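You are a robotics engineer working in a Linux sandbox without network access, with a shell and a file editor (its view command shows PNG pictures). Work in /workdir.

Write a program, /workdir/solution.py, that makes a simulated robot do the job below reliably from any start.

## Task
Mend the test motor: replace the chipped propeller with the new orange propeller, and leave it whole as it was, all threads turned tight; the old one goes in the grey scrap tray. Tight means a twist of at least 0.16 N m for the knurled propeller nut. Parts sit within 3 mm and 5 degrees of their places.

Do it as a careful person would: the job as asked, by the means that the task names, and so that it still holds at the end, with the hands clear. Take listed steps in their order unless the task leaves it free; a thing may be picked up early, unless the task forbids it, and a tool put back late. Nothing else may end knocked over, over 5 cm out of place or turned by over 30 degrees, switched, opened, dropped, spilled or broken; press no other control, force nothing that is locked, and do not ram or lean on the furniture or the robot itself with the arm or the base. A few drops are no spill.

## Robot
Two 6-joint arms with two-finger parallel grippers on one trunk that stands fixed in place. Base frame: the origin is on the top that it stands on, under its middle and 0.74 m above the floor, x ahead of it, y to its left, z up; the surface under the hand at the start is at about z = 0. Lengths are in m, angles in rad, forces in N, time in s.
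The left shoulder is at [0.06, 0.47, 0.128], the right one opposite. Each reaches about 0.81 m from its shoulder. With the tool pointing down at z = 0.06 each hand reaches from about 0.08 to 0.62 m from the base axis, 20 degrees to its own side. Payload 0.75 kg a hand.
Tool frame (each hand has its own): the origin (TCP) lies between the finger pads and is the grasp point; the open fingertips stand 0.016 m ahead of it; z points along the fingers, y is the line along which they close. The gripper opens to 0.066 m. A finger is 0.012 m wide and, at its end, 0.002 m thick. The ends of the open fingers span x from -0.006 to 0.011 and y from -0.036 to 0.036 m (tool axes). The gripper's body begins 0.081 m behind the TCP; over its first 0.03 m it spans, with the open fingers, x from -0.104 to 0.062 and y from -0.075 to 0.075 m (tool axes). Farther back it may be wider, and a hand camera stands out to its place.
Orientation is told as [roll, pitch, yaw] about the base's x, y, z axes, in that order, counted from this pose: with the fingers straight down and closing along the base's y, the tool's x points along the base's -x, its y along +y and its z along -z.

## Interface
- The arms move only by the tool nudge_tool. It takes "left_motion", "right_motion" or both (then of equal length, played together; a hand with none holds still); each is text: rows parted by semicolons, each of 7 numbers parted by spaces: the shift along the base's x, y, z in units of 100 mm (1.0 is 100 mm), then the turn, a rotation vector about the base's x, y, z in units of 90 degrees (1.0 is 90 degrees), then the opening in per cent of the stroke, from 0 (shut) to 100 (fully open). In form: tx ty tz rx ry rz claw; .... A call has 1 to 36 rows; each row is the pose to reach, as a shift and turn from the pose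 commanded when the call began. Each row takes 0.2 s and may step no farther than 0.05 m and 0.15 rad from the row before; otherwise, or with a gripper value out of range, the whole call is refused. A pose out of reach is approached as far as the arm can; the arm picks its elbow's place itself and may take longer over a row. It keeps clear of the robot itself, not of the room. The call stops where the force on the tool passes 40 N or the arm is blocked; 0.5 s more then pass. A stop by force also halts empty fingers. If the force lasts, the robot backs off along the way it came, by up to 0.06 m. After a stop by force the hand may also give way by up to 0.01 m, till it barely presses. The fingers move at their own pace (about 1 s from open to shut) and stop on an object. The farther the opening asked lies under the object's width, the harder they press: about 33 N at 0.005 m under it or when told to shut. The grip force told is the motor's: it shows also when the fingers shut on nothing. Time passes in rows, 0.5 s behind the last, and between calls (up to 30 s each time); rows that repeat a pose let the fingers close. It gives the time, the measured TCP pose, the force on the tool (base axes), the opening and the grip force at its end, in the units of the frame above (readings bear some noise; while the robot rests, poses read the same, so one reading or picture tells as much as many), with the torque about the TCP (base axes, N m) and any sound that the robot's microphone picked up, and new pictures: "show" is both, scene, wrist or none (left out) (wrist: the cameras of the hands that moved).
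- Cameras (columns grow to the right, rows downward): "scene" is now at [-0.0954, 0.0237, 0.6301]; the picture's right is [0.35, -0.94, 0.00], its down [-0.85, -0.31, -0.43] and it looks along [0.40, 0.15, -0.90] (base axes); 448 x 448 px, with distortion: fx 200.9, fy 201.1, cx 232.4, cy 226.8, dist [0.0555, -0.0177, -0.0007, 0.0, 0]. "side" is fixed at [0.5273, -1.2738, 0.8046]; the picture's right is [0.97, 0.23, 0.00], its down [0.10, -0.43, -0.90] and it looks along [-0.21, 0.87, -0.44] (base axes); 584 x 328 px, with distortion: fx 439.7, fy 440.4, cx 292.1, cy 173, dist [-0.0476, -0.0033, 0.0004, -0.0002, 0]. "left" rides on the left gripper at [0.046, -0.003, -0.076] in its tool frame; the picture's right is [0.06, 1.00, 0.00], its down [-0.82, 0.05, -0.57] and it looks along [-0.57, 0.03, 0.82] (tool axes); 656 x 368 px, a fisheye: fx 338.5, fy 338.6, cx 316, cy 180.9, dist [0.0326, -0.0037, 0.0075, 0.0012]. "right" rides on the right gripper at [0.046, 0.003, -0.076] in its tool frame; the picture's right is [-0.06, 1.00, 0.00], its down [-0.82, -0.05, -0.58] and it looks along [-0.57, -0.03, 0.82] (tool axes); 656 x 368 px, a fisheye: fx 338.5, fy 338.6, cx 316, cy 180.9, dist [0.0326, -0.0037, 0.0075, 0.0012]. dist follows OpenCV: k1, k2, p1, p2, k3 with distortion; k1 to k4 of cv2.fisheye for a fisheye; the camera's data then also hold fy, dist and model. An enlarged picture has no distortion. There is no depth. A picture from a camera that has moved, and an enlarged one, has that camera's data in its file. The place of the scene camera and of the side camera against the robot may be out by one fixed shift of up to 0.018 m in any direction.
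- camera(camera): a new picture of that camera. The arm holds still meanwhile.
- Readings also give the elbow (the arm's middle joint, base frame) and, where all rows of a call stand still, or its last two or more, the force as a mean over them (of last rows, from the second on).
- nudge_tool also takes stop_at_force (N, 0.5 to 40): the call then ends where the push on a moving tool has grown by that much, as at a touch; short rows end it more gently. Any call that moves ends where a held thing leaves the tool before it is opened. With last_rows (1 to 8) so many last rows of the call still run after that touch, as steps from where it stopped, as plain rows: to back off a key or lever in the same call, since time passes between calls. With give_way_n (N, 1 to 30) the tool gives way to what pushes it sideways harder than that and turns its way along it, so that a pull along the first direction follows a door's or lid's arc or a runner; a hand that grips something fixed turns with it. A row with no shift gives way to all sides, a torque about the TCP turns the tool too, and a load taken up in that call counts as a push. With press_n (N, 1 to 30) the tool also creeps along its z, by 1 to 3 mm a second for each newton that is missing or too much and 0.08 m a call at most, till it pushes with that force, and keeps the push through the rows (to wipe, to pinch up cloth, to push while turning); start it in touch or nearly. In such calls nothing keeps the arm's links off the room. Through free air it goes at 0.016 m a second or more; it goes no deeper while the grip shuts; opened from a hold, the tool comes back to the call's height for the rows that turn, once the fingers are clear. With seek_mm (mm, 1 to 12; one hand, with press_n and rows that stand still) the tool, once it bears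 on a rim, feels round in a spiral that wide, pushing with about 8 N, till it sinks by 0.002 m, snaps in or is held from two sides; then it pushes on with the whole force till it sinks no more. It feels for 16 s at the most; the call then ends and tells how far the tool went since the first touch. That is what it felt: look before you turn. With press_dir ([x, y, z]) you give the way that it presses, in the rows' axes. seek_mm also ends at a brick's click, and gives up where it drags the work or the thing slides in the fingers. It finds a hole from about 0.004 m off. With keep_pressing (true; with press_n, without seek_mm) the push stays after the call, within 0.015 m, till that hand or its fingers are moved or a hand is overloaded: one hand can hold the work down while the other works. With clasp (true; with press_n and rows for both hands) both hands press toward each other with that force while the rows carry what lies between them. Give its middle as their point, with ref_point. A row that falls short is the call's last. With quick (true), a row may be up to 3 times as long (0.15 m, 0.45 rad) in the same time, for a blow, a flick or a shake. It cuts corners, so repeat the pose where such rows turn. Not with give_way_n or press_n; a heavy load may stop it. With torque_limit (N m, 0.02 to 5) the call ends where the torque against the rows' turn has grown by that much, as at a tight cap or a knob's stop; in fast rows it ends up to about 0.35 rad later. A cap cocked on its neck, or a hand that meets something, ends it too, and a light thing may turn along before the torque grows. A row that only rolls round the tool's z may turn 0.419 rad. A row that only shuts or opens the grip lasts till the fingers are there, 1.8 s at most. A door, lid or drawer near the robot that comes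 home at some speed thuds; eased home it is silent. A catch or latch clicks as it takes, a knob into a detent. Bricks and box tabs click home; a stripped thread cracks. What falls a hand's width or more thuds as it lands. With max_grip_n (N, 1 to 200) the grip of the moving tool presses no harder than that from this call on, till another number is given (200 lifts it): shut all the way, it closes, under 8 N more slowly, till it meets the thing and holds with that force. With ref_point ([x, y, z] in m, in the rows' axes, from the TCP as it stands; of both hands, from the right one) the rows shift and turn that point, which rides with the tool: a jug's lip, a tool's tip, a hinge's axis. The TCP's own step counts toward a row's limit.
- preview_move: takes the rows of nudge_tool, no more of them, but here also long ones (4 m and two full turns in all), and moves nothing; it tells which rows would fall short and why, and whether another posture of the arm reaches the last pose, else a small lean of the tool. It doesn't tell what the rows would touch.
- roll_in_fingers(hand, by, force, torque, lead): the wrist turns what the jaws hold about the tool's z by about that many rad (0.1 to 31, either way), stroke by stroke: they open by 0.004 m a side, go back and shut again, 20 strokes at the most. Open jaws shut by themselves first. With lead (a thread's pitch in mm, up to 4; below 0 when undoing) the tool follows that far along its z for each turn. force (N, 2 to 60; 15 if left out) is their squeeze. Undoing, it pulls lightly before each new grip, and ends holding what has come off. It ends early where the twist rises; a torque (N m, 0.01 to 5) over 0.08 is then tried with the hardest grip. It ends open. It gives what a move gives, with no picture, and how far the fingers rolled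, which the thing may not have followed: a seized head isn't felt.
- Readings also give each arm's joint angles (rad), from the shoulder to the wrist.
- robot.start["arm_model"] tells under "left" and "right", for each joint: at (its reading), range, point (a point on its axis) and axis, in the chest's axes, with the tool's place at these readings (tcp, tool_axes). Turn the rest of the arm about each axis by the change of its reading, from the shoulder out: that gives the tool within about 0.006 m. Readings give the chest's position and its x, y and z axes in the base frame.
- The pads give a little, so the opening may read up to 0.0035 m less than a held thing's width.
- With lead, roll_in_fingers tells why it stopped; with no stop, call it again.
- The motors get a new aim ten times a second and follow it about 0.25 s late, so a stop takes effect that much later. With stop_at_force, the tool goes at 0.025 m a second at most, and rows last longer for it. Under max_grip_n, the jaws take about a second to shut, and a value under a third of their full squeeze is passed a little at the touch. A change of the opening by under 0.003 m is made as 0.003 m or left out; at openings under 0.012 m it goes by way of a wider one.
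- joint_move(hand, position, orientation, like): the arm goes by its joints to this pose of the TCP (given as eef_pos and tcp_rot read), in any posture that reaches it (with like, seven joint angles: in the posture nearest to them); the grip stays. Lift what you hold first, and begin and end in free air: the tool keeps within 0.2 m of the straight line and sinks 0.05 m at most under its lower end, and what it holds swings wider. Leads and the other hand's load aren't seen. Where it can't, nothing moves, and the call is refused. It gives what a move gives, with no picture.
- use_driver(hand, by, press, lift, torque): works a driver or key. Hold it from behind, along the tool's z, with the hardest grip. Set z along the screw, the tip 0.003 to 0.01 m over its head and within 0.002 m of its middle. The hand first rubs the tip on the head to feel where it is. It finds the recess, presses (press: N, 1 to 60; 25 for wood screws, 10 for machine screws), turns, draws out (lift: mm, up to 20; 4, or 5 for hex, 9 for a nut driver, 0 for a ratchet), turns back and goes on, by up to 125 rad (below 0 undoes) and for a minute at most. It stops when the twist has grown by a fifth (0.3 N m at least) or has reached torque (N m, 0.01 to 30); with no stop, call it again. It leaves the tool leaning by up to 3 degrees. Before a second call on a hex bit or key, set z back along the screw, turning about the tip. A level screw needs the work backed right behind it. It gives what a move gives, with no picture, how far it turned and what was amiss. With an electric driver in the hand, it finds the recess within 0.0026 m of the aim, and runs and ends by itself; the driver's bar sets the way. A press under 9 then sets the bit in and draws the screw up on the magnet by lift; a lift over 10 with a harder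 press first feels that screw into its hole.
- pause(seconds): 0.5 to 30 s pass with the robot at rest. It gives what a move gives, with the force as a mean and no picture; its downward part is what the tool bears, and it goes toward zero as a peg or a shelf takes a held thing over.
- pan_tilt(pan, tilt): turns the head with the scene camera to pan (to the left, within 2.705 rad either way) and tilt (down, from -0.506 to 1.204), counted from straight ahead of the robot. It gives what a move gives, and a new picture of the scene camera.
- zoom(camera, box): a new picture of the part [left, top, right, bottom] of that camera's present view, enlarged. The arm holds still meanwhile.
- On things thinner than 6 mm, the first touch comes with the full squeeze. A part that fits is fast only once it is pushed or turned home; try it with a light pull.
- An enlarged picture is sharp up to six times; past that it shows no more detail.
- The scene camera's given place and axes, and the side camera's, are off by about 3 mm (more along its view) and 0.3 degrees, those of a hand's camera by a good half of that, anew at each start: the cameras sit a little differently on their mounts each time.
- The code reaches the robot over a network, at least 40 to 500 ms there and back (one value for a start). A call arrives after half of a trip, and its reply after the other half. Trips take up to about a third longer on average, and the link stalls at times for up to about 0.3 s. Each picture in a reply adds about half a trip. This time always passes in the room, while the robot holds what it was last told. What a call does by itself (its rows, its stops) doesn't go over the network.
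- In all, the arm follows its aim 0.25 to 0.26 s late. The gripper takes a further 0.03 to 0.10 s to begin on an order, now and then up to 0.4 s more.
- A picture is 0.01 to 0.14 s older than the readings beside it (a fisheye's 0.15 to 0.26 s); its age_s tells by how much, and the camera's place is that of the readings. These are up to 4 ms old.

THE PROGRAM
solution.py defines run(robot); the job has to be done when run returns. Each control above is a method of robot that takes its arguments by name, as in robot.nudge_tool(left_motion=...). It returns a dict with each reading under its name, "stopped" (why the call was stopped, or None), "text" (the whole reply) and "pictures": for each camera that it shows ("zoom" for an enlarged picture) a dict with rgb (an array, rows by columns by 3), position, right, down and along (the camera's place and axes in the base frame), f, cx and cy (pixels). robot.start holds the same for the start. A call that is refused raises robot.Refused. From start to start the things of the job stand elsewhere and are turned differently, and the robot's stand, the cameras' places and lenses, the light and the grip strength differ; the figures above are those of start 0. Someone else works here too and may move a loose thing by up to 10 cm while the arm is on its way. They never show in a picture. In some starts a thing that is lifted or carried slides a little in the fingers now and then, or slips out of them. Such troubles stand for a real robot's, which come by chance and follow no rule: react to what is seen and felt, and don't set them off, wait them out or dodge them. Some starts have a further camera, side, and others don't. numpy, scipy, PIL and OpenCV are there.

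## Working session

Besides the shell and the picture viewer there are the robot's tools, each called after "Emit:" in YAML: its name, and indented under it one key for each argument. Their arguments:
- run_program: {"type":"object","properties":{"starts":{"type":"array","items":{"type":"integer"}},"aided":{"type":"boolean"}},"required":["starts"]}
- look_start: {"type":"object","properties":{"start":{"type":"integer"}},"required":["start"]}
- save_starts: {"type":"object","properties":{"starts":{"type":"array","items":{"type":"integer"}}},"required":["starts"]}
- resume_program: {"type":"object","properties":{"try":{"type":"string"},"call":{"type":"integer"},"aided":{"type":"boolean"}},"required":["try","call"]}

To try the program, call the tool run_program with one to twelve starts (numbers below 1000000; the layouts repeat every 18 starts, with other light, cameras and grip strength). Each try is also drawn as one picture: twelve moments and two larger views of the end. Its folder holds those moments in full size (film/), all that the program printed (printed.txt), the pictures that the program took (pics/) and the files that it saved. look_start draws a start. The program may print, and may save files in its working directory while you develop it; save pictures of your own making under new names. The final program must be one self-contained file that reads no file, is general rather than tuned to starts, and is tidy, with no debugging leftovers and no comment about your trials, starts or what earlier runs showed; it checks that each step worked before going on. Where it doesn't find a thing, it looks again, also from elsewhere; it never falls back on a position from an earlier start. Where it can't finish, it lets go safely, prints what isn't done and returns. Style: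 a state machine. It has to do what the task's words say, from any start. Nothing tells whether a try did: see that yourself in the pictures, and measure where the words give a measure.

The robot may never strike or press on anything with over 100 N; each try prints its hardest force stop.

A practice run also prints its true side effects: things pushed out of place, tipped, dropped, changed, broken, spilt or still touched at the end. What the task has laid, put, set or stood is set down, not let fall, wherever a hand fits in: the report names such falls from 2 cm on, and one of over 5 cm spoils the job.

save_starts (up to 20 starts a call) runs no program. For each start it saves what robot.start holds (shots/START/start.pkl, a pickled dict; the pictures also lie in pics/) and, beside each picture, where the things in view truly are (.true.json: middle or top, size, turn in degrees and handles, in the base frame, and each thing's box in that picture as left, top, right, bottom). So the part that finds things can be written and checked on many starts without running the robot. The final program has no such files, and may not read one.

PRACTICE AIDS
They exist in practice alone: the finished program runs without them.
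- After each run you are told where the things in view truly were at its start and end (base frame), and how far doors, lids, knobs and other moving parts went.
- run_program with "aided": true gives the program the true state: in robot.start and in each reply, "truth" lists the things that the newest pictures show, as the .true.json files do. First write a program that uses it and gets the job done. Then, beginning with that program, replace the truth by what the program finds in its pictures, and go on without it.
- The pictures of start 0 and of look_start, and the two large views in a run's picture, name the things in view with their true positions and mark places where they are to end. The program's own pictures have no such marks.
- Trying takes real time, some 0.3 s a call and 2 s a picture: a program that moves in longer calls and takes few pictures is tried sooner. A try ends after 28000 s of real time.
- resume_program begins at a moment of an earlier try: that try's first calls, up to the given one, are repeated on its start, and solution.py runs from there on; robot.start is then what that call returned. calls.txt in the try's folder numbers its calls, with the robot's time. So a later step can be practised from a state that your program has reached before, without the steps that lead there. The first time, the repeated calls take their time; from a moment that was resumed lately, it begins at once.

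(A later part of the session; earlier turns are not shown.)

```bash
cd /workdir/dev; sed -n 420,900p sol/p7_job.py
```

```text
            self.hover(part, *way)
        return way

    def mount(self, part):
        """Look whether a part lies on the shaft, on top of the others; if so, note it."""
        if part is self.nut:
            self.nut_state, self.nut_rise = "free", NUT_RUN
        self.open_for(part)
        self.over_motor(0.165, *self.stance)
        view = self.eyes.look()
        close = self.eyes.close_up(self.top_on_motor(part))
        fit, *fit_without = (each.recognise(close if each.rings else view, self.top_on_motor(each), 0.006, 0.002)
                             for each in [part] + self.on_motor[-1:])
        if fit < max(fit_without, default=0.6):
            return False
        self.on_motor.append(part)
        part.place, part.tilt, self.lost = None, 0.0, None
        if self.new in self.on_motor:
            self.see_blades(view)
        return True

    def holds(self, part):
        return part.grip_widths[0] < self.arm.width < part.grip_widths[1]

    def check_hold(self):
        """Note how the held part sits in the fingers; gives whether it sits well."""
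        arm, part, view = self.arm, self.held, self.eyes.look()
        if not self.holds(part):
            raise Trouble("it is no longer in the fingers")
        guess = arm.place + arm.axes @ self.hold
        close = self.eyes.close_up(guess) if part.rings else view
        top, score = part.find(close, guess, 0.008, 0.004)
        if score < 0.45:
            return False
        if part.has_blades:
            self.hold_skew = nearest(yaw_of(arm.axes) - blade_direction(view, top - 0.006 * UP)[0], 0, math.pi)
        self.hold = arm.axes.T @ (top - arm.place)
        return not part.rings or abs(ring_tilt(close, part.rings, top, -arm.axes[:, 1])[1]) < 0.075

    def tool_for(self, underside, axes):
        """Where the tool is when the middle of the held part's underside is at a place."""
        return underside + UP * self.held.height - axes @ self.hold

    def top_on_motor(self, part):
        return at(self.stand, part.seat + part.height + self.nut_rise * (part is self.nut))

    # ---- handling

    def open_for(self, part):
        if self.arm.width < part.width + 0.018:
            self.arm.grip(part.width + 0.022)

    def grasp(self, part, top, axes, yaw):
        """Come down round a part from just over it and close the fingers."""
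        arm = self.arm
        place = pinching(top - UP * part.height, axes)
        arm.settle(at(place, arm.place[2]), axes, within=0.0012, height=0.004)
        if not arm.slide(place + 0.002 * UP, axes, step=0.008):
            part.balked += (yaw_of(axes),)
            raise Trouble("the fingers met something")
        arm.settle(place, axes, within=0.0008)
        arm.grip(0, part.squeeze)
        if not self.holds(part):
            raise Trouble(f"the fingers closed to {arm.width * 1000:.0f} mm")
        self.held, self.hold, self.hold_pitch = part, arm.axes.T @ (top - arm.place) * [1, 0, 1], pitch_of(arm.axes)
        self.hold_skew, part.place, part.balked = nearest(yaw_of(arm.axes) - yaw, 0, math.pi), None, ()
        self.awkward, arm.least_width = abs(self.hold_pitch - self.stance[1]) > 0.1, part.grip_widths[0]

    def grasp_tipped(self, part, middle, axes):
        """Take a ring that leans or stands on its rim, and note the pitch at which it would be level."""
        self.grasp(part, middle + 0.007 * axes[:, 2] + part.height * UP, axes, part.yaw)
        level = self.hold_pitch + math.copysign(part.tilt, math.cos(yaw_of(axes) - part.yaw))
        self.hold_pitch = float(np.clip(nearest(level, (TIP_BACK + TIP_FORTH) / 2, math.pi), TIP_BACK, TIP_FORTH))

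    def release(self, spread=0.016):
        if not self.holds(self.held):
            raise Trouble("it is no longer in the fingers")
        part, self.held = self.held, None
        self.arm.grip(part.width + spread)

    def lift(self, part, yaw, pitch):
        """Take up a part over which the hand hovers, after a close look at it."""
        axes = tool_axes(yaw, pitch)
        self.arm.go(part.place + UP * (part.tallness + 0.014) - axes @ PINCH, axes, pace=0.015)
        view = self.eyes.look()
        close = self.eyes.close_up(part.place + part.height * UP) if part.rings else view
        seen, score = part.lie(close, part.place, 0.008, 0.0 if self.eyes.fixed else 0.004, enough=0.65)
        if score < 0.65:
            self.lost = part
            self.back_away()
            raise Trouble("it is not where it was")
        part.yaw, part.tilt, top = seen.yaw, seen.tilt, seen.place + part.height * UP
        if part.tilt:
            self.grasp_tipped(part, seen.place + part.tallness / 2 * UP, axes)
        else:
            if part.is_ring and self.visits[State.TURN_OVER, part] < 4:
                part.upside_down = countersink(close, top, part.rings[0]) > 9
            self.grasp(part, top, axes, part.yaw)
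        self.back_away()

    def lay_down(self, part):
        """Set the held part down at the place meant for it; if that fails, the place counts as taken."""
        arm, spot = self.arm, part.place
        try:
            yaw, pitch = self.approach(part, self.hold_skew * part.has_blades, self.hold_pitch)
            axes = tool_axes(yaw, pitch)
            self.travel(self.tool_for(at(spot, 0.075), axes), yaw, pitch)
            self.eyes.look()
            arm.go(self.tool_for(at(spot, 0.025), axes), axes, pace=0.015)
            self.check_hold()
            arm.slide(self.tool_for(at(spot, 0.006), axes), axes, step=0.008)
            arm.slide(self.tool_for(at(spot, 0.0005), axes), axes)
            if arm.place[2] > self.tool_for(at(spot, 0.0065), axes)[2]:
                raise Trouble("something is in the way")
        except Trouble:
            self.plan.room = np.minimum(self.plan.room, self.plan.distance(spot) + 0.015)
            raise
        part.place = at(arm.place + arm.axes @ self.hold, 0)
        self.release()
        self.rise()

    def swing(self, tips, yaw, pitch):
        """Bring the fingertips to a place and pitch the hand about them."""
        start = pitch_of(self.arm.axes)
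        for between in np.linspace(start, pitch, 1 + round(abs(pitch - start) / 0.12)):
            axes = tool_axes(yaw, between)
            self.arm.go(tips - axes @ PINCH, axes, pace=0.015)

    def tip_down(self, part, spot, yaw, pitch):
        """Pitch the hand, lower the ring that it holds till it touches the mat, and ease the fingers off it."""
        axes, radius = tool_axes(yaw, pitch), part.width / 2
        self.swing(at(spot, radius + 0.012), yaw, pitch)
        self.arm.slide(at(spot, radius - 0.007) - axes @ PINCH, axes, step=0.002)
        self.release(0.012)
        part.place, part.tilt = spot, 0.0

    def over_motor(self, height, yaw, pitch, aside=np.zeros(3)):
        """Hover with the fingertips, or what they hold, over the shaft."""
        arm = self.arm
        place = at(self.stand, height) + aside - tool_axes(yaw, pitch) @ (self.hold if self.held else PINCH) * [1, 1, 0]
        if apart(arm.place, place) > 0.02 or abs(arm.joints[ROLL] - arm.roll_for(place, yaw)) > 0.5:
            self.travel(at(place, max(height, TRAVEL_HEIGHT)), yaw, pitch)
        arm.settle(place, arm.reaching(place, yaw, pitch, limit=STRETCH + 0.008), within=0.003, height=0.005)

    # ---- the states

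    def survey(self, _):
        """Clear the view, then find the stand and the mat."""
        arm, eyes = self.arm, self.eyes
        self.park_other_arm()
        if not self.held:
            arm.grip(FULL_GAP)
        self.rest()
        tries = (self.visits[State.SURVEY, None] - 1) % 4
        eyes.turn_head(0.33 + 0.15 * math.sin(2 * tries), 1.0 - 0.05 * tries)
        view = eyes.overview()
        stand, yaw, _ = find_plate(view, BENCH, 0.26)
        eyes.find_mat(view, stand)
        eyes.register_head(view)
        stand, yaw, share = find_plate(view, stand, 0.04)
        blades, orange = blade_direction(view, at(stand, BLADE_HEIGHT)) if self.stance is None else (self.blade_yaw, 1)
        if share < 0.3 or orange < 0.4:
            raise Trouble("the motor does not show")
        self.stand, self.blade_yaw = at(stand, 0), nearest(yaw, blades, math.pi / 2)
        self.plan = eyes.find_mat(view, self.stand)
        arm.place_error = at(eyes.head_shift, 0)
        self.choose_stance()
        over = at(self.stand, 0.23) if self.held else at(self.stand, 0.2) - 0.03 * heading(self.stance[0])
        self.travel(over, *self.stance)
        place, yaw, share = find_plate(eyes.look(), self.stand, 0.08)
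        if not eyes.fixed or share < 0.3:
            raise Trouble("the hand's camera does not show the stand on its mat")
        eyes.correct_head(view, at(place - self.stand, 0), np.eye(3))
        self.stand, self.blade_yaw = at(place, 0), nearest(yaw, self.blade_yaw, math.pi / 2)
        self.plan = eyes.find_mat(view, self.stand)
        self.choose_stance()
        if self.tray is None:
            self.see_propeller(self.new, view)
            self.see_tray(view, at([0.28, 0.0], TRAY_RIM), 0.3)
        self.surveyed = True

    def park_other_arm(self):
        other = Arm(self.robot, "right")
        other.come_to_rest()
        if other.place[1] > OTHER_REST[1] + 0.07:
            shift = OTHER_REST - other.place
            if other.send([(shift * k / 16, np.zeros(3), 100) for k in range(1, 17)]):
                raise Trouble("the right arm could not get out of the way")

    def see_tray(self, view, guess, span):
        place, yaw, share = find_rectangle(view, guess, span, TRAY_HALVES, np.arange(0, math.pi, 0.04), 0.002)
        if share < 0.4:
            raise Trouble("the tray does not show")
        self.tray = place, yaw

    def see_propeller(self, part, view):
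        for guess in propeller_candidates(view, at(BENCH, part.height / 2), 0.32):
            top, score = find_ring(view, part.rings, at(guess, part.height), 0.02, cell=0.0007)
            if score > 0.6:
                part.place, part.yaw = at(top, 0), blade_direction(view, at(top, part.height / 2))[0]
                return
        raise Trouble(f"the {part.name} does not show")

    def take_off(self, part):
        arm, axes = self.arm, tool_axes(*self.stance)
        self.open_for(part)
        self.over_motor(0.165 if part is self.spinner else 0.15, *self.stance)
        view = self.eyes.look()
        self.see_shaft()
        top = self.top_on_motor(part)
        self.grasp(part, top, axes, blade_direction(view, at(top, BLADE_HEIGHT))[0])
        self.on_motor.remove(part)
        self.crooked, self.snapped, arm.heard = self.crooked and not part.has_blades, False, ""
        axes = tool_axes(self.stance[0], self.hold_pitch)
        if not arm.slide(self.tool_for(at(self.stand, SHAFT_TIP + 0.006), axes), axes, step=0.006):
            arm.slide(self.tool_for(top - UP * part.height, axes), axes)
            self.release()
            self.on_motor.append(part)
            if part is self.nut:
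                self.nut_state = "loose"
            raise Trouble("it does not come off")

    def set_aside(self, part):
        part.place, part.yaw = self.free_spot(part)
        self.lay_down(part)

    def pick_up(self, part):
        way = self.sight(part)
        if way is None:
            self.lost = part
            raise Trouble("it is not where it was")
        self.lift(part, *way)

    def lay_flat(self, part):
        spot, yaw = self.tipping_spot(part)
        yaw += math.pi * (self.hold_pitch < 0)
        self.travel(at(spot, 0.06), yaw, self.hold_pitch)
        self.eyes.look()
        self.tip_down(part, spot, yaw, self.hold_pitch)
        self.back_away()

    def turn_over(self, part):
        """Tip a ring onto its rim, take it anew from above, and tip it on to its other face."""
        spot, yaw = self.tipping_spot(part)
        part.place, radius = spot, part.width / 2
        self.lay_down(part)
        self.hover(part, yaw + math.pi, TIP_BACK)
        self.eyes.look()
        self.lift(part, yaw + math.pi, TIP_BACK)
        self.travel(at(spot, 0.06), yaw, TIP_FORTH)
        self.tip_down(part, spot, yaw, TIP_FORTH)
        self.swing(at(spot, radius + 0.004), yaw, 0.0)
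        self.eyes.look()
        part.yaw, part.tilt, part.upside_down = yaw, math.pi / 2, False
        self.grasp_tipped(part, at(spot, radius), tool_axes(yaw))
        self.tip_down(part, spot, yaw, TIP_FORTH)
        self.back_away()

    def put_on(self, part):
        arm, (yaw, pitch) = self.arm, self.stance
        aside = heading(nearest(yaw + math.pi / 2, bearing(arm.shoulder - self.stand), math.pi))
        self.over_motor(TRAVEL_HEIGHT, yaw, self.hold_pitch, 0.015 * heading(yaw) + 0.045 * aside)
        self.check_hold()
        self.see_shaft()
        if not any(self.thread(part, attempt) for attempt in range(3)):
            self.awkward = True
            raise Trouble("it does not go onto the shaft")
        self.release()
        part.place, self.lost = self.stand, part
        if not self.mount(part):
            raise Trouble("it does not show on the shaft")

    def thread(self, part, attempt):
        """Lower the held part over the shaft to its seat; gives whether it got there, else draws it off again."""
        arm, yaw = self.arm, self.stance[0]
        seat = part.seat + (NUT_RUN if part is self.nut else 0.001 if part is self.spinner else 0)
        self.over_motor(self.tool_for(UP * (SHAFT_TIP + 0.01), arm.axes)[2], yaw, self.hold_pitch)
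        if not self.check_hold():
            return False
        if part.has_blades:
            yaw = nearest(self.blade_yaw + self.hold_skew, yaw, math.pi)
        axes = tool_axes(yaw, self.hold_pitch)
        aim = self.stand + 0.0006 * math.sqrt(attempt) * heading(2.4 * attempt + self.visits[State.PUT_ON, part])
        arm.settle(self.tool_for(at(aim, SHAFT_TIP + 0.004), axes), axes, within=0.0004, height=0.002)
        if arm.slide(self.tool_for(at(aim, SHAFT_TIP - 0.005), axes), axes, step=0.0025):
            arm.slide(self.tool_for(at(aim, seat), axes), axes, step=0.004)
        if arm.place[2] < self.tool_for(at(aim, seat + 0.004), axes)[2]:
            return True
        arm.slide(self.tool_for(at(aim, SHAFT_TIP + 0.008), axes), axes, step=0.006)
        return False

    def snap_on(self, spinner):
        """Press the spinner home with the fingertips on its dome."""
        arm, axes = self.arm, tool_axes(*self.stance)
        if "snap" not in arm.heard:
            self.over_motor(0.165, *self.stance)
            self.see_shaft()
            arm.grip(0.016, FULL_GRIP)
            place = self.top_on_motor(spinner) - 0.002 * UP - axes @ PINCH
            arm.settle(at(place, arm.place[2]), axes, within=0.0008, height=0.004)
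            arm.slide(place - 0.003 * UP, axes)
            arm.press(34, until="snap")
            self.open_for(spinner)
            self.rise()
        self.snapped = "snap" in arm.heard
        if not self.snapped:
            raise Trouble("it does not snap home")

    def straddle_nut(self, roll):
        """Set the open fingers round the nut, their turning axis on its middle, and note how high it stands."""
        arm, nut = self.arm, self.nut
        yaw = roll + bearing(self.stand - arm.place_error - arm.shoulder)
        if arm.place[2] > 0.135 or abs(arm.joints[ROLL] - roll) > 0.3:
            self.open_for(nut)
            self.over_motor(0.15, yaw, 0.0)
            self.eyes.look()
            self.see_shaft()
            place = at(self.stand, TURNING_HEIGHT + 0.002)
            if not arm.slide(place, arm.reaching(place, yaw, limit=TURNING_STRETCH), step=0.008):
                raise Trouble("the fingers met something")
        self.eyes.look()
        heights = nut.seat + nut.height + np.arange(-0.001, NUT_RUN + 0.002, 0.0005)
        height, score = ring_on_shaft(self.see_shaft(0.003), nut.rings, self.stand, heights)
        if score > 0.5:
            self.nut_rise = float(np.clip(height - nut.seat - nut.height, 0, NUT_RUN))
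        place = at(self.stand, TURNING_HEIGHT)
        arm.settle(place, arm.reaching(place, yaw, limit=TURNING_STRETCH), within=0.0008, height=0.0015, tries=14)

    def grip_nut(self, force):
        self.arm.grip(0, force)
        if not self.holds(self.nut) or apart(self.arm.place, self.stand) > 0.003:
            raise Trouble("the fingers missed the nut")
        self.nut_state = "loose"

    def let_go_of_nut(self):
        if not self.holds(self.nut):
            raise Trouble("the fingers have slipped off the nut")
        self.arm.grip(self.nut.width + 0.01)

    def stroke(self, start, force, **options):
        """Turn the nut through the wrist's range and swing the open fingers back; gives whether it was stopped."""
        arm = self.arm
        self.grip_nut(force)
        stopped = arm.roll(-start, **options)
        rise = (arm.joints[ROLL] - start) / (2 * math.pi) * THREAD_PITCH
        self.nut_rise = float(np.clip(self.nut_rise + rise, 0, NUT_RUN))
        self.let_go_of_nut()
        arm.roll(start)
        return stopped

    def unscrew(self, nut):
        for _ in range(14):
            self.straddle_nut(-STROKE_END)
            risen = self.nut_rise > NUT_RUN - 0.0015
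            if self.stroke(-STROKE_END, FULL_GRIP if self.nut_rise < 0.0015 else 15):
                raise Trouble("the turn was stopped")
            self.turns_undone += STROKE_END / math.pi
            if risen and self.turns_undone > NUT_RUN / THREAD_PITCH + 0.5:
                self.nut_state = "free"
                return
        raise Trouble("the nut does not rise")

    def screw_on(self, nut):
        self.turns_undone = 0.0
        for _ in range(14):
            self.straddle_nut(STROKE_END)
            if self.nut_state == "free" and self.nut_rise < 0.002:
                nut.upside_down = True
                raise Trouble("it has not caught the thread")
            stopped = self.stroke(STROKE_END, 15, pace=0.2 if self.nut_rise < 0.0025 else 0.41, torque_limit=0.09)
            if stopped and self.nut_rise < 0.002 and self.tighten():
                self.nut_state = "tight"
                self.over_motor(0.165, *self.stance)
                return self.see_blades(self.eyes.look())
        raise Trouble("the nut does not come tight")

    def tighten(self):
        """Turn the seated nut in small steps till it takes the twist; gives whether it did."""
        arm, idle, twists = self.arm, [], []
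        self.straddle_nut(STROKE_END)
        for _ in range(4):
            arm.roll(arm.aim[ROLL] - 0.05)
            idle.append(arm.twist)
        self.grip_nut(FULL_GRIP)
        for _ in range(24):
            arm.roll(arm.aim[ROLL] - 0.05)
            twists.append(arm.twist - np.mean(idle[1:]))
            if len(twists) > 1 and min(twists[-2:]) > TIGHT_AIM:
                break
        self.let_go_of_nut()
        return np.mean(sorted(twists)[-2:]) > TIGHT

    def scrap(self, part):
        arm, eyes = self.arm, self.eyes
        self.rise()
        before = eyes.overview(self.tray[0], 0.26)
        self.see_tray(before, self.tray[0], 0.12)
        middle, along = self.tray
        yaw = nearest(along, 0, math.pi) + self.hold_skew
        spot = middle + 0.004 * heading(nearest(along + math.pi / 2, bearing(middle - arm.shoulder), math.pi))
        self.travel(at(spot, 0.1), yaw, self.hold_pitch, along)
        self.check_hold()
        yaw = nearest(along, 0, math.pi) + self.hold_skew
        axes = arm.reaching(at(spot, 0.065), yaw, self.hold_pitch, along)
        arm.settle(self.tool_for(at(spot, 0.04), axes), axes, within=0.003, height=0.005)
        eyes.look()
        near_end = middle + 0.11 * heading(nearest(along, bearing(before.place - middle), math.pi))
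        if likeness(before, eyes.overview(middle, 0.26), near_end, 0.045) < 0.5:
            raise Trouble("the tray has moved")
        lean = np.linalg.norm(turn_of(axes @ tool_axes(yaw, self.hold_pitch).T))
        arm.slide(self.tool_for(at(spot, TRAY_FLOOR + 0.001 + 0.012 * lean), axes), axes, step=0.006)
        self.release(0.008)
        part.place, part.yaw, self.lost = self.on_floor(spot), along, part
        arm.go(arm.place - 0.04 * axes[:, 2], axes, pace=0.01)
        top, score = part.find(eyes.look(), part.place + part.height * UP, 0.022, cell=0.0004)
        self.rise()
        if score < 0.6 or not self.in_tray(top):
            raise Trouble("it does not show in the tray")
        part.place, self.lost, self.scrapped = self.on_floor(top), None, True

    def lookouts(self, near, start):
        """Pictures of a place and its surroundings, then of what the motor hides; each with its middle."""
        for middle in [near] + [near + 0.22 * heading(turn) for turn in start + np.arange(6) * math.pi / 3]:
            self.rest()
            yield self.eyes.overview(middle, 0.15), middle
        for middle in (near, self.stand)[:1 + (apart(near, self.stand) > 0.08)]:
            for yaw in start + np.arange(3) * 2 * math.pi / 3:
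                place = at(np.clip(middle[:2], [0.3, -1], self.eyes.mat[1] + [-0.05, 0.02]), 0.22) - 0.04 * heading(yaw)
                if abs(self.arm.roll_for(place, yaw)) < STROKE_END:
                    self.travel(place, yaw)
                    yield self.eyes.look(), middle

    def likely_places(self, part, view, middle):
        """Where a picture seems to show a part, the likeliest first."""
        found = []
        for step in np.mgrid[-2:3, -2:3].reshape(2, -1).T:
            guess = self.on_floor(middle + at(0.055 * step, 0))
            if view.shows(view.project(guess)):
                seen, score = part.lie(view, guess, 0.04, cell=0.0007)
                score *= part.tint_fit(view, seen.place + part.height * UP)
                if score > 0.6 and all(apart(seen.place, other.place) > 0.02 for other in self.lying_about(part)):
                    found.append((score, *self.on_floor(seen.place)))
        return [np.array(entry[1:]) for entry in sorted(found, reverse=True)]

    def search(self, part):
        near, tried, visit = part.place, [], self.visits[State.SEARCH, part]
        if (apart(near, self.stand) < 0.06 or visit > 1) and self.mount(part):
            return
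        for view, middle in self.lookouts(near, 0.7 * visit):
            for place in self.likely_places(part, view, middle)[:4]:
                if all(apart(place, other) > 0.015 for other in tried) and apart(place, self.stand) > 0.03:
                    tried.append(place)
                    if self.confirm(part, place):
                        self.lost, self.scrapped = None, self.in_tray(part.place) if part is self.old else self.scrapped
                        return
        part.place = near
        raise Trouble("it cannot be found")

    def confirm(self, part, place):
        part.place = place
        try:
            return self.sight(part) is not None
        except Trouble as trouble:
            print(f"While looking for the {part.name}: {trouble}")
            return False

    def inspect(self, _):
        self.over_motor(0.17, *self.stance)
        self.see_blades(self.see_shaft())
        self.rest()
        old = self.old
        top, score = old.find(self.eyes.overview(old.place, 0.14), old.place + old.height * UP, 0.03, cell=0.0006)
        if (score < 0.55 or not self.in_tray(top)) and self.visits[State.INSPECT, None] == 1:
            self.lost = old
            raise Trouble("the chipped propeller does not show in the tray")
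        self.inspected = True


def run(robot):
    Job(robot).work()
```

```bash
cd /workdir/dev; cat sol/p1_view.py sol/p2_grid.py sol/p3_edges.py
```

```text
# ---------------------------------------------------------------- cameras

class View:
    """A picture with its lens and the camera's pose."""

    def __init__(self, picture):
        self.rgb = np.asarray(picture["rgb"])
        self.size = np.array(self.rgb.shape[1::-1])
        self.place = np.array(picture["position"], float)
        u, _, vt = np.linalg.svd(np.column_stack([picture[k] for k in ("right", "down", "along")]))
        self.axes = u @ vt
        self.focal = np.array([picture["f"], picture.get("fy", picture["f"])], float)
        self.centre = np.array([picture["cx"], picture["cy"]], float)
        self.model = picture.get("model")
        self.dist = picture.get("dist")
        self.tone = 50 * np.log(self.rgb.astype(np.float32) + 12)

    def pixels(self, points):
        """Pixels of points given in the camera's axes."""
        x, y, z = np.moveaxis(points, -1, 0)
        if self.model == "fisheye":
            r = np.hypot(x, y) + 1e-12
            t = np.arctan2(r, z)
            gain = t * np.polyval([*self.dist[3::-1], 1], t * t) / r
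            u, v = x * gain, y * gain
        else:
            u, v = x / np.maximum(z, 1e-4), y / np.maximum(z, 1e-4)
            if self.model:
                k1, k2, p1, p2, k3 = self.dist
                r2 = np.minimum(u * u + v * v, 3.0)
                gain = np.polyval([k3, k2, k1, 1], r2)
                u, v = (u * gain + 2 * p1 * u * v + p2 * (r2 + 2 * u * u),
                        v * gain + 2 * p2 * u * v + p1 * (r2 + 2 * v * v))
        return np.stack([u, v], -1) * self.focal + self.centre

    def project(self, points):
        return self.pixels((np.asarray(points, float) - self.place) @ self.axes)

    def rays(self, pixels):
        """Unit directions of pixels, found by walking along the lens model."""
        slopes = np.zeros_like(pixels, float)
        for _ in range(30):
            rays = np.column_stack([slopes, np.ones(len(slopes))])
            slopes += (pixels - self.pixels(rays)) / self.focal
        return unit(rays) @ self.axes.T

    def shows(self, pixels, margin=0):
        return np.all((pixels >= margin) & (pixels <= self.size - 1 - margin), axis=-1)

    def along_ray(self, points, z):
        """The points at height z that look the same as the given ones."""
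        rays = points - self.place
        return self.place + rays * (z - self.place[2]) / rays[..., 2:]

    def outline(self, points, tangents):
        """Pixels and unit normals of points on a curve."""
        pixels = self.project(points)
        step = unit(self.project(points + 1e-4 * tangents) - pixels)
        return pixels, np.column_stack([step[:, 1], -step[:, 0]])


def sample(image, pixels, border=cv2.BORDER_REPLICATE):
    pixels = np.asarray(pixels, np.float32)
    return cv2.remap(image, pixels[..., 0], pixels[..., 1], cv2.INTER_LINEAR, borderMode=border)


class Plan:
    """A level square, on which pictures are drawn as seen from above."""

    def __init__(self, view, centre, half, cell):
        self.cell = cell
        steps = np.arange(-round(half / cell), round(half / cell) + 1) * cell
        self.x, self.y = np.meshgrid(centre[0] + steps, centre[1] + steps, indexing="ij")
        self.z = centre[2]
        self.pixels = view.project(np.dstack([self.x, self.y, np.full_like(self.x, self.z)]))
        self.seen = view.shows(self.pixels)

    def draw(self, image):
        return sample(image, self.pixels)

    def distance(self, place):
        return np.hypot(self.x - place[0], self.y - place[1])

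    def best(self, score):
        k = np.unravel_index(score.argmax(), score.shape)
        return np.array([self.x[k], self.y[k], self.z]), float(score[k])


def is_green(rgb):
    r, g, b = cv2.split(cv2.GaussianBlur(rgb.astype(np.float32), (0, 0), 1.2) + 2)
    return (g > 1.17 * r) & (g > b) & (b > 0.5 * g) & (g > 25)


# ---------------------------------------------------------------- the mat's grid

FINE, COARSE = 0.01, 0.05


def grid_lines(view):
    """Two layers: how much lighter the mat is than its surroundings, and where it shows."""
    mask = cv2.erode(is_green(view.rgb).astype(np.uint8), np.ones((5, 5), np.uint8)).astype(np.float32)
    grey = view.rgb.astype(np.float32).sum(2) + 10
    base = cv2.GaussianBlur(grey * mask, (0, 0), 4) / (cv2.GaussianBlur(mask, (0, 0), 4) + 1e-4)
    return np.dstack([np.clip(grey / (base + 1e-3) - 1, -0.15, 0.25) * mask, mask])


def grid_patches(view, lines, on_mat, cells):
    """Windowed patches of the mat from above: middle, x values, y values and line pattern."""
    middle = np.round(view.place + view.axes[:, 2] * view.place[2] * 0.6, 3)
    plan = Plan(view, at(middle, 0), 0.24, 0.001)
    both = plan.draw(lines) * (plan.seen & on_mat(plan.x, plan.y))[..., None]
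    window = np.outer(*[np.hanning(cells + 2)[1:-1]] * 2)
    starts = range(0, len(both) - cells, cells // 2)
    for i in starts:
        for j in starts:
            pattern, weight = (both[i:i + cells, j:j + cells, k] * window for k in (0, 1))
            total = weight.sum()
            if total > 0.45 * window.sum():
                xs, ys = plan.x[i:i + cells, 0], plan.y[0, j:j + cells]
                middle = np.array([weight.sum(1) @ xs, weight.sum(0) @ ys, 0]) / total
                yield middle, xs, ys, (pattern - weight * pattern.sum() / total) / total


def on_table(view, change, rays):
    """Where rays meet the table, once the camera is shifted and turned by change."""
    place, rays = view.place + change[:3], rays @ (turn_by(change[3:]) @ view.axes).T
    return place[:2] - rays[:, :2] * (place[2] / rays[:, 2])[:, None]


def move_view(view, change):
    view.place, view.axes = view.place + change[:3], turn_by(change[3:]) @ view.axes


def match_line_spacing(view, lines, on_mat):
    """Set the camera's height and axes by the spacing and direction of the lines."""
    sweep, found = np.arange(-24.0, 25.0), []
    for middle, xs, ys, pattern in grid_patches(view, lines, on_mat, 56):
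        for axis in (0, 1):
            fx, fy = sweep + (axis == 0) / FINE, sweep + (axis == 1) / FINE
            power = np.abs(np.exp(-2j * np.pi * np.outer(fx, xs)) @ pattern @ np.exp(-2j * np.pi * np.outer(ys, fy)))
            i, j = np.unravel_index(power.argmax(), power.shape)
            if 0 < min(i, j) and max(i, j) < len(sweep) - 1 and power[i, j] > 0.002:
                found.append([*middle, axis, fx[i] + peak_offset(*power[i - 1:i + 2, j]),
                              fy[j] + peak_offset(*power[i, j - 1:j + 2])])
    if len(found) < 8:
        return False
    found = np.array(found)
    pick = np.arange(len(found)), found[:, 3].astype(int)
    rays = [(found[:, :3] + step - view.place) @ view.axes for step in ([0, 0, 0], [0.002, 0, 0], [0, 0.002, 0])]

    def residuals(x):
        here, along_x, along_y = (on_table(view, np.r_[0, 0, x], r)[pick] / (0.002 * FINE) for r in rays)
        return np.r_[along_x - here - found[:, 4], along_y - here - found[:, 5]]

    move_view(view, np.r_[0, 0, robust_fit(residuals, 1.5, [0.015, 0.1, 0.1, 0.1])[0]])
    return True


def match_line_places(view, lines, on_mat):
    """Move the camera till the fine lines lie on whole centimetres; gives the share that does."""
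    patches = list(grid_patches(view, lines, on_mat, 36))
    if len(patches) < 25:
        return 0.0
    middles = np.array([patch[0] for patch in patches])
    waves = np.array([[pattern.sum(1) @ np.exp(2j * np.pi * xs / FINE), pattern.sum(0) @ np.exp(2j * np.pi * ys / FINE)]
                      for _, xs, ys, pattern in patches])
    weight = np.minimum(np.abs(waves) / (np.median(np.abs(waves)) + 1e-12), 1.3)
    common = np.angle((np.exp(1j * np.angle(waves)) * weight).sum(0)) * FINE / (2 * np.pi)
    wanted = middles[:, :2] - np.angle(waves) * FINE / (2 * np.pi) + common
    rays = (middles - view.place) @ view.axes
    change, left = robust_fit(lambda x: (nearest(on_table(view, x, rays) - wanted, 0, FINE) * weight).ravel(),
                              0.0004, [0.02, 0.02, 0.01, 0.05, 0.05, 0.05])
    move_view(view, change - np.r_[common, 0, 0, 0, 0])
    return float(np.mean(np.abs(left) < 0.0008 * weight.ravel()))


def match_coarse_lines(view, lines, on_mat):
    """Shift the camera by whole fine cells till the bold lines lie on multiples of their spacing."""
    count = round(COARSE / FINE)
    votes = np.zeros((2, count))
    for _, xs, ys, pattern in grid_patches(view, lines, on_mat, 36):
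        for axis, (values, profile) in enumerate(((xs, pattern.sum(1)), (ys, pattern.sum(0)))):
            line = np.round(values / FINE).astype(int)
            close = np.abs(values / FINE - line) < 0.16
            np.add.at(votes[axis], line[close] % count, profile[close])
    view.place = view.place - at(votes.argmax(1) * FINE, 0)


def register(view, on_mat):
    """Correct a view's pose by the grid, at once or by way of the lines' spacing; else it stays as it was."""
    place, axes, lines = view.place, view.axes, grid_lines(view)
    best, pose = 0.78, None
    for rounds in (0, 2):
        view.place, view.axes = place, axes
        if best < 0.92 and all(match_line_spacing(view, lines, on_mat) for _ in range(rounds)):
            share = [match_line_places(view, lines, on_mat) for _ in range(3)][-1]
            if share > best:
                best, pose = share, (view.place, view.axes)
    view.place, view.axes = pose or (place, axes)
    if pose:
        match_coarse_lines(view, lines, on_mat)
        view.place = at(nearest(view.place[:2], place[:2], COARSE), view.place[2])
    return pose is not None


# ---------------------------------------------------------------- edges and shapes

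def peak_offset(before, peak, after):
    return 0.5 * (before - after) / np.minimum(before - 2 * peak + after, -1e-12)


def fit_edges(view, model, prior, reaches, rising=False):
    """Fit the unknowns of model, which gives pixels and normals, to the picture's edges.

    Gives the unknowns and the share of the outline that lies on an edge.
    """
    image, x, share = cv2.GaussianBlur(view.tone, (0, 0), 0.8), np.zeros(len(prior)), 0.0
    for reach in reaches:
        pixels, normals = model(x)
        steps = np.arange(-reach - 1, reach + 1.01, 0.5)
        across = sample(image, pixels[:, None] + steps[None, :, None] * normals[:, None])
        steps, rise = steps[2:-2], across[:, 4:] - across[:, :-4]
        rise = rise.mean(2) if rising else np.linalg.norm(rise, axis=2)
        k = np.clip((rise * np.exp(-0.5 * (steps / reach / 1.2) ** 2)).argmax(1), 1, len(steps) - 2)
        before, peak, after = (rise[np.arange(len(k)), k + j] for j in (-1, 0, 1))
        good = (peak > 4) & (peak >= before) & (peak >= after) & view.shows(pixels, reach)
        if good.sum() < 8:
            return x, 0.0
        edge = pixels + (steps[k] + 0.5 * peak_offset(before, peak, after))[:, None] * normals
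        x, left = robust_fit(lambda x: ((model(x)[0] - edge) * normals).sum(1)[good], max(0.7, reach / 4), prior, x)
        share = float(np.sum(np.abs(left) < max(1.2, reach / 3)) / len(good))
    return x, share


def polyline(corners, counts):
    """Points and tangents along straight edges."""
    points, tangents = [], []
    for a, b, count in zip(corners, corners[1:], counts):
        points.append(a + np.linspace(0.08, 0.92, count)[:, None] * (b - a))
        tangents.append(np.tile(unit(b - a), (count, 1)))
    return np.vstack(points), np.vstack(tangents)


def rectangle(centre, yaw, half_length, half_width):
    along, across = heading(yaw) * half_length, heading(yaw + math.pi / 2) * half_width
    corners = [centre + i * along + j * across for i, j in ((1, 1), (-1, 1), (-1, -1), (1, -1), (1, 1))]
    return polyline(corners, [round(half / 0.0015) for half in (half_length, half_width) * 2])


def circles(centre, radii, count=72):
    angles = np.arange(count) * 2 * math.pi / count
    spokes = np.column_stack([np.cos(angles), np.sin(angles), 0 * angles])
    return np.vstack([centre + r * spokes for r in radii]), np.tile(np.cross(UP, spokes), (len(radii), 1))


def edge_field(view, plan):
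    """Edge directions from above, as vectors of the doubled angle whose length levels off at one."""
    image = cv2.GaussianBlur(plan.draw(view.tone), (0, 0), 1.3)
    gx, gy = (cv2.Sobel(image, cv2.CV_32F, j, i, scale=1.3 / 8) for i, j in ((1, 0), (0, 1)))
    strength = ((gx * gx + gy * gy).sum(2) + 4) / (plan.seen + np.float32(1e-9))
    return (gx * gx - gy * gy).sum(2) / strength, (2 * gx * gy).sum(2) / strength


def mean_over(layer, cell, points, weights=1.0):
    """For each place of a plan, the weighted mean of a layer over points laid round that place."""
    half = int(np.abs(points[:, :2]).max() / cell) + 3
    kernel = np.zeros((2 * half + 1,) * 2, np.float32)
    np.add.at(kernel, tuple((np.round(points[:, :2] / cell).astype(int) + half).T), weights / len(points))
    return cv2.filter2D(np.float32(layer), -1, cv2.GaussianBlur(kernel, (0, 0), 0.6), borderType=cv2.BORDER_CONSTANT)


def votes(field, cell, points, tangents):
    """For each place of a plan, how well an outline round it follows the edges (up to one)."""
    x, y = tangents[:, 0], tangents[:, 1]
    return mean_over(field[0], cell, points, y * y - x * x) + mean_over(field[1], cell, points, -2 * x * y)
```

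```bash
cd /workdir/dev; cat sol/p4_find.py sol/p6_eyes.py
```

```text
# ---------------------------------------------------------------- finding things

PLATE_HALF, PLATE_TOP = 0.0635, 0.012
BLADE_HEIGHT, SHAFT_TIP, TIP_RADIUS = 0.083, 0.122, 0.00295
TRAY_HALVES, TRAY_RIM, TRAY_FLOOR = (0.134, 0.0415), 0.022, 0.004
SPINNER_SHAPE = np.array([[0, 19.9], [8, 19.6], [16, 19.3], [22, 17.3], [28, 15.2], [33, 13.9], [38, 11.5],
                          [42, 8.8], [45, 6.0], [47, 3.2], [48, 0]]) / 1000
BLADE_SHAPE = np.array([[20, 6.6], [40, 10.5], [55, 11.5], [70, 11.1], [90, 9.2], [105, 6.5]]) / 1000
FINGER_SHAPE = np.array([[11.4, 43.6, 0.6], [8.9, 33, 17.4], [-1.3, 33, 17.4], [-6.3, 33, -12.1]]) / 1000


def orangeness(rgb):
    r, g, b = cv2.split(cv2.GaussianBlur(rgb.astype(np.float32), (0, 0), 0.7) + 4)
    return np.clip((r / g - 1.42) / 0.2, 0, 1) * (g > 1.1 * b) * (r > 60)


def greyness(rgb):
    r, g, b = cv2.split(cv2.GaussianBlur(rgb.astype(np.float32), (0, 0), 1.0) + 4)
    return ((r > 0.85 * g) & (r < 1.55 * b)).astype(np.float32)


def tint_round(view, bore, radius):
    """Green over red and blue over green on the face round a bore."""
    r, g, b = np.median(sample(view.rgb, view.project(circles(bore, [radius])[0])[None])[0], 0) + 4.0
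    return np.array([g / r, b / g])


def is_black(rgb):
    return (cv2.GaussianBlur(rgb, (0, 0), 1.0).max(2) < 85) & ~is_green(rgb)


def finger_offset(view, place, axes):
    """Where the open fingers show, in the tool's axes, against where they should; and how well they fit."""
    def model(x):
        sides = []
        for side in (1, -1):
            points, tangents = polyline(FINGER_SHAPE * [1, side, 1], (25, 25, 35))
            sides.append(view.outline(place + (points + x) @ axes.T, -side * tangents @ axes.T))
        return tuple(np.vstack(part) for part in zip(*sides))

    return fit_edges(view, model, [0.003] * 3, (12, 6, 3, 2), rising=True)


def find_rectangle(view, guess, span, halves, yaws, cell, solid=False):
    """The best level, grey rectangle near a guess: its middle, its yaw and the share of its edges that shows.

    Of a solid one, the lower edges that face the camera count as well.
    """
    def edges(middle, yaw):
        points, tangents = rectangle(middle, yaw, *halves)
        facing = (np.cross(tangents, UP) * (view.place - points)).sum(1) > 0.15 * view.place[2]
        lower = facing & solid
        return np.vstack([points, points[lower] * [1, 1, 0]]), np.vstack([tangents, tangents[lower]])

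    plan = Plan(view, guess, span + math.hypot(*halves) + 0.02, cell)
    field, grey, found = edge_field(view, plan), plan.draw(greyness(view.rgb)), []
    for yaw in yaws:
        inside = np.vstack([rectangle(np.zeros(3), yaw, halves[0] - k, halves[1] - k)[0] for k in (0.008, 0.02)])
        points, tangents = edges(guess, yaw)
        score = votes(field, cell, view.along_ray(points, guess[2]) - guess, tangents)
        score = score + 0.3 * mean_over(grey, cell, inside)
        found.append((*plan.best(np.where(plan.distance(guess) <= span, score, -1)), yaw))
    middle, _, yaw = max(found, key=lambda entry: entry[1])
    points, tangents = edges(middle, yaw)

    def model(x):
        turn = turn_by(x[2] * UP).T
        return view.outline((points - middle) @ turn + middle + at(x, 0), tangents @ turn)

    x, share = fit_edges(view, model, [0.005, 0.005, 0.05], (5, 3, 2))
    return middle + at(x, 0), yaw + x[2], share


def find_plate(view, guess, span, yaw=None):
    """The middle and yaw of the stand's plate, and the share of its edges that shows."""
    halves, guess = (PLATE_HALF, PLATE_HALF), at(guess, PLATE_TOP)
    if yaw is None:
        guess, yaw, _ = find_rectangle(view, guess, span, halves, np.radians(np.arange(0, 90, 4)), 0.002, True)
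        span = 0.02
    return find_rectangle(view, guess, span, halves, yaw + np.radians(np.arange(-6, 7, 1.5)), 0.001, True)


def blade_points(yaw, radii):
    return np.outer(np.r_[radii, -np.asarray(radii)], heading(yaw))


def blade_direction(view, hub):
    """The yaw of the blades round a hub, and how fully orange they show along it.

    What is black may be a finger in front of a blade, so it counts neither for nor against.
    """
    def mean_at(layer, points, yaws):
        pixels = view.project(hub + points @ Rotation.from_rotvec(-np.outer(yaws, UP)).as_matrix())
        return (sample(layer, pixels) * view.shows(pixels)).mean(1)

    orange, yaws = orangeness(view.rgb), np.radians(np.arange(0, 180, 1.0))
    fullness = mean_at(orange, blade_points(0, np.arange(0.035, 0.09, 0.002)), yaws)
    yaws = yaws[fullness.argmax()] + np.radians(np.arange(-18, 18, 0.2))
    blade = np.array([[r, k * np.interp(r, *BLADE_SHAPE.T), 0]
                      for r in np.arange(0.024, 0.1, 0.003) for k in np.linspace(-0.97, 0.97, 25)])
    evidence = orange - (1 - orange) * ~is_black(view.rgb)
    return yaws[mean_at(evidence, np.vstack([blade, -blade]), yaws).argmax()], float(fullness.max())


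def propeller_candidates(view, guess, span, count=5):
    """Middles of the long orange things on the table, the likeliest first."""
    plan = Plan(view, guess, span + 0.15, 0.002)
    orange, score = plan.draw(orangeness(view.rgb)) * plan.seen, -1
    for yaw in np.radians(np.arange(0, 180, 3)):
        blades = blade_points(yaw, np.arange(0.02, 0.112, 0.002))
        beside = heading(yaw + math.pi / 2) * 0.02
        beyond = np.tile(blade_points(yaw, np.arange(0.12, 0.14, 0.002)), (5, 1))
        around = np.vstack([blades + beside, blades - beside, beyond])
        score = np.maximum(score, mean_over(orange, plan.cell, blades) - mean_over(orange, plan.cell, around))
    score = np.where(plan.distance(guess) <= span, score, -1)
    for _ in range(count):
        place, best = plan.best(score)
        if best > 0.3:
            yield place
        score[plan.distance(place) < 0.06] = -1


def ring_votes(view, radii, guess, span, cell):
    plan = Plan(view, guess, span + max(radii) + 5 * cell, cell)
    score = votes(edge_field(view, plan), cell, *circles(np.zeros(3), radii, 360))
    return plan.best(np.where(plan.distance(guess) <= span, score, -1))


def find_ring(view, radii, guess, span, slack=0.0, cell=0.00025):
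    """The middle of a level ring near a guess whose height is known within slack, and how well it fits."""
    heights = guess[2] + 0.002 * np.arange(-round(slack / 0.002), round(slack / 0.002) + 1)
    middle, score = max((ring_votes(view, radii, view.along_ray(guess, z), span, cell) for z in heights),
                        key=lambda entry: entry[1])
    reach = max(2, round(0.0005 * view.focal[0] / np.linalg.norm(middle - view.place)))
    x, _ = fit_edges(view, lambda x: view.outline(*circles(middle + x, radii)),
                     [0.003, 0.003, max(slack, 1e-5)], (reach + 1, reach))
    return middle + x, score


def ring_on_shaft(view, radii, axis, heights):
    """The height at which a ring sits on the shaft, and how well it fits."""
    middle, score = max((ring_votes(view, radii, at(axis, z), 0.0003, 0.00025) for z in heights),
                        key=lambda entry: entry[1])
    x, _ = fit_edges(view, lambda x: view.outline(*circles(middle + x, radii)), [0.0002, 0.0002, 0.002], (4, 3))
    return middle[2] + x[2], score


def ring_tilt(view, radii, middle, hinge):
    """The middle of a ring that may be tilted about a hinge, and that tilt."""
    points, tangents = circles(np.zeros(3), radii)

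    def model(x):
        turn = turn_by(x[3] * hinge).T
        return view.outline(middle + x[:3] + points @ turn, tangents @ turn)

    x, _ = fit_edges(view, model, [0.003, 0.003, 0.003, 0.2], (8, 5, 3))
    return middle + x[:3], x[3]


@cache
def ring_edges(bore, radius, height):
    """The edges of a thick ring seen from over its x axis: points, tangents, and which lie inside its outline."""
    top, hole, under = (circles(UP * z / 2, [r], 60) for z, r in ((height, radius), (height, bore), (-height, radius)))
    sides = [polyline(np.array([[0, y, -height / 2], [0, y, height / 2]]), [round(10 * height / radius)])
             for y in (-radius, radius)]
    near = top[0][:, 0] > 0
    points, tangents = (np.vstack(each) for each in zip(top, hole, (under[0][near], under[1][near]), *sides))
    return points, tangents, np.r_[near, np.ones(60), np.zeros(len(points) - 120)]


def middle_height(shape, tilt):
    """How high the middle of a ring (bore, radius, height) is over its lowest point."""
    return shape[1] * abs(math.sin(tilt)) + shape[2] / 2 * abs(math.cos(tilt))


def tipped_edges(view, shape, place, yaw, tilt):
    """Points and tangents on a ring whose axis is tilted toward a yaw, and how much each counts."""
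    middle, axis = place + middle_height(shape, tilt) * UP, math.sin(tilt) * heading(yaw) + math.cos(tilt) * UP
    sight, (points, tangents, inside) = unit(view.place - middle), ring_edges(*shape)
    axis = math.copysign(1, axis @ sight) * axis
    side = unit(np.cross(axis, sight))
    frame = np.array([np.cross(side, axis), side, axis])
    return middle + points @ frame, tangents @ frame, np.where(inside, axis @ sight, 1)


def find_tipped(view, shape, guess, span, slack, cell):
    """A ring that leans or stands on its rim near a place on the floor: its place, yaw and tilt, and its fit."""
    plan = Plan(view, guess + shape[1] * UP, span + 0.025, cell)
    field = edge_field(view, plan)

    def best(near, span, yaw, tilt):
        points, tangents, weights = tipped_edges(view, shape, near, yaw, tilt)
        points, ahead = (view.along_ray(points + step * tangents, plan.z) for step in (0, 1e-4))
        weights = weights * np.linalg.norm(ahead - points, axis=1)
        score = votes(field, cell, points - near, unit(ahead - points) * np.sqrt(weights / weights.mean())[:, None])
        place, score = plan.best(np.where(plan.distance(near) <= span, score, -1))
        return at(place, near[2]), yaw, tilt, score

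    poses = [(yaw, tilt) for tilt in (0.55, 1.05) for yaw in np.arange(16) * math.pi / 8]
    poses += [(yaw, math.pi / 2) for yaw in np.arange(12) * math.pi / 12]
    place, yaw, tilt, _ = max((best(guess, span, *pose) for pose in poses), key=lambda entry: entry[3])
    reach = max(2, round(0.001 * view.focal[0] / np.linalg.norm(place - view.place)))

    def model(x):
        return view.outline(*tipped_edges(view, shape, place + x[:3], yaw + x[3], tilt + x[4])[:2])

    x, _ = fit_edges(view, model, [0.003, 0.003, max(slack, 1e-5), 0.2, 0.1], (reach + 1, reach))
    return best(place + x[:3], cell, yaw + x[3], tilt + x[4])


def countersink(view, middle, bore):
    """How clearly a second edge shows round a bore."""
    radii = bore + np.arange(-14, 86) * 0.00005
    spokes = circles(np.zeros(3), [1.0])[0][:, None] * radii[:, None]
    tones = sample(cv2.GaussianBlur(view.tone, (0, 0), 0.8), view.project(middle + spokes))
    edges = np.linalg.norm(tones[:, 4:] - tones[:, :-4], axis=2)
    near, face = edges[:, :44], edges[:, 54:]
    second = np.where(np.abs(np.arange(44) - near.argmax(1)[:, None]) > 8, near, 0)
    return float(np.median(second.max(1) - face.max(1)))


def spinner_outline(view, top):
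    """Pixels and outward normals of the outline of a spinner with its point at top."""
    depth = SPINNER_SHAPE[-1, 0]
    surface = np.vstack([circles(UP * (z - depth), [r], 90)[0] for z, r in SPINNER_SHAPE])
    pixels = view.project(top + surface)
    normals = circles(np.zeros(3), [1.0], 90)[0][:, :2]
    return pixels[(pixels @ normals.T).argmax(0)], normals


def find_spinner(view, guess, span, slack=0.0):
    """The point of an upright spinner near a guess whose height is known within slack, and how well it fits."""
    pixels, _ = spinner_outline(view, guess)
    middle = guess - UP * SPINNER_SHAPE[-1, 0] / 2
    rim = view.along_ray(view.place + view.rays(pixels), middle[2])
    sides = np.roll(rim, -3, 0) - np.roll(rim, 3, 0)
    plan = Plan(view, middle, span + 0.045, 0.0007)
    score = votes(edge_field(view, plan), plan.cell, rim - middle, unit(sides))
    score += 0.5 * mean_over(plan.draw(greyness(view.rgb)), plan.cell, 0.8 * (rim - middle))
    top = at(plan.best(np.where(plan.distance(middle) <= span, score, -1))[0], guess[2])
    x, share = fit_edges(view, lambda x: spinner_outline(view, top + x), [0.003, 0.003, max(slack, 1e-5)], (10, 6, 4))
    return top + x, share


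def likeness(before, after, place, half):
    """How alike two pictures show the edges round a place (up to one)."""
    plans = [(view, Plan(view, place, half, 0.001)) for view in (before, after)]
    a, b = (np.ravel(edge_field(view, plan)) for view, plan in plans)
    return float(a @ b / np.linalg.norm(a) / np.linalg.norm(b))


# ---------------------------------------------------------------- looking

BENCH = np.array([0.34, 0.14, 0.0])      # the middle of what the arm can work on
BENCH_HALF = 0.34


class Eyes:
    """The hand's camera and the scene camera, with their pictures put into the grid's frame."""

    def __init__(self, robot, arm):
        self.robot, self.arm = robot, arm
        self.lens = View(robot.start["pictures"][arm.side])
        self.told_mount = arm.axes.T @ (self.lens.place - arm.place)
        self.mount, self.mount_axes, self.mount_fit = self.told_mount, arm.axes.T @ self.lens.axes, 0.0
        self.head, self.head_shift, self.head_turn = None, np.zeros(3), np.eye(3)
        self.mat = np.array([[-1.0, -1.0], [1.0, 1.0]])
        self.fixed = False
        self.measure_mount(self.lens, arm.place, arm.axes)

    def on_mat(self, x, y):
        return (x > self.mat[0, 0]) & (x < self.mat[1, 0]) & (y > self.mat[0, 1]) & (y < self.mat[1, 1])

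    def measure_mount(self, view, place, axes):
        """Learn where the camera sits on the hand from where it shows the open fingers."""
        if self.arm.width > FULL_GAP - 0.0005:
            offset, share = finger_offset(view, place, axes)
            if share > self.mount_fit:
                self.mount, self.mount_fit = self.told_mount - offset, share

    def hand_view(self, picture):
        """A picture of the hand's camera, posed by the arm's known error; and the tool's pose as read."""
        view, arm = View(picture), self.arm
        axes = arm.read_axes if "dist" not in picture else view.axes @ self.mount_axes.T
        place = view.place - axes @ self.told_mount
        if "dist" in picture and self.mount_fit < 0.9:
            self.measure_mount(view, place, axes)
        view.place = place + arm.place_error + arm.axes_error @ axes @ self.mount
        view.axes = arm.axes_error @ view.axes
        return view, place, axes

    def look(self):
        """A picture from the hand; where it shows the grid, the arm learns its true pose from it."""
        side = self.arm.side
        self.arm.come_to_rest()
        view, place, axes = self.hand_view(self.robot.camera(camera=side)["pictures"][side])
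        self.fixed = register(view, self.on_mat)
        if self.fixed:
            true_axes = view.axes @ self.mount_axes.T
            self.arm.axes_error = true_axes @ axes.T
            self.arm.place_error = view.place - true_axes @ self.mount - place
        return view

    def zoom(self, camera, wide, point, half):
        middle = wide.project(point)
        half = half * wide.focal[0] / np.linalg.norm(point - wide.place)
        half = np.clip(half, wide.size[0] / 12, wide.size[1] / 2 - 1)
        middle = np.clip(middle, half, wide.size - half)
        box = [int(x) for x in (*middle - half, *middle + half)]
        return self.robot.zoom(camera=camera, box=box)["pictures"]["zoom"]

    def close_up(self, point, half=0.024):
        """An enlarged picture from the hand."""
        self.arm.come_to_rest()
        self.lens.place, self.lens.axes = self.arm.place + self.arm.axes @ self.mount, self.arm.axes @ self.mount_axes
        return self.hand_view(self.zoom(self.arm.side, self.lens, point, half))[0]

    def head_view(self, picture):
        view = View(picture)
        view.place, view.axes = view.place + self.head_shift, self.head_turn @ view.axes
        return view

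    def turn_head(self, pan, tilt):
        self.head_shift, self.head_turn = np.zeros(3), np.eye(3)
        self.head = View(self.robot.pan_tilt(pan=pan, tilt=tilt)["pictures"]["scene"])

    def overview(self, point=BENCH, half=BENCH_HALF):
        """An enlarged picture from the head."""
        return self.head_view(self.zoom("scene", self.head, point, half))

    def correct_head(self, view, shift, turn):
        """Shift and turn a picture from the head, and all that follow."""
        self.head_shift, self.head_turn = self.head_shift + shift, turn @ self.head_turn
        for each in (view, self.head):
            each.place, each.axes = each.place + shift, turn @ each.axes

    def register_head(self, view):
        place, axes = view.place, view.axes
        found = register(view, self.on_mat)
        shift, turn = view.place - place, view.axes @ axes.T
        view.place, view.axes = place, axes
        self.correct_head(view, shift, turn)
        return found

    def find_mat(self, view, near):
        """Note the bounds of the mat round a place; gives a plan with the room that is free on it."""
        plan = Plan(view, BENCH, 0.42, 0.003)
        green = (plan.draw(is_green(view.rgb).astype(np.float32)) > 0.5) & plan.seen
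        green = cv2.morphologyEx(green.astype(np.uint8), cv2.MORPH_OPEN, np.ones((3, 3), np.uint8))
        labels = cv2.connectedComponents(green, connectivity=4)[1]
        counts = np.bincount(labels[(plan.distance(near) < 0.2) & (green > 0)], minlength=2)
        if counts.max() < 500:
            raise Trouble("the mat does not show")
        mat = labels == counts.argmax()
        self.mat = np.array([[f(plan.x[mat]), f(plan.y[mat])] for f in (np.min, np.max)]) + [[-0.006], [0.006]]
        free = (green & self.on_mat(plan.x, plan.y)).astype(np.uint8)
        free = cv2.morphologyEx(free, cv2.MORPH_CLOSE, np.ones((3, 3), np.uint8))
        plan.room = cv2.distanceTransform(free, cv2.DIST_L2, 5) * plan.cell
        return plan
```

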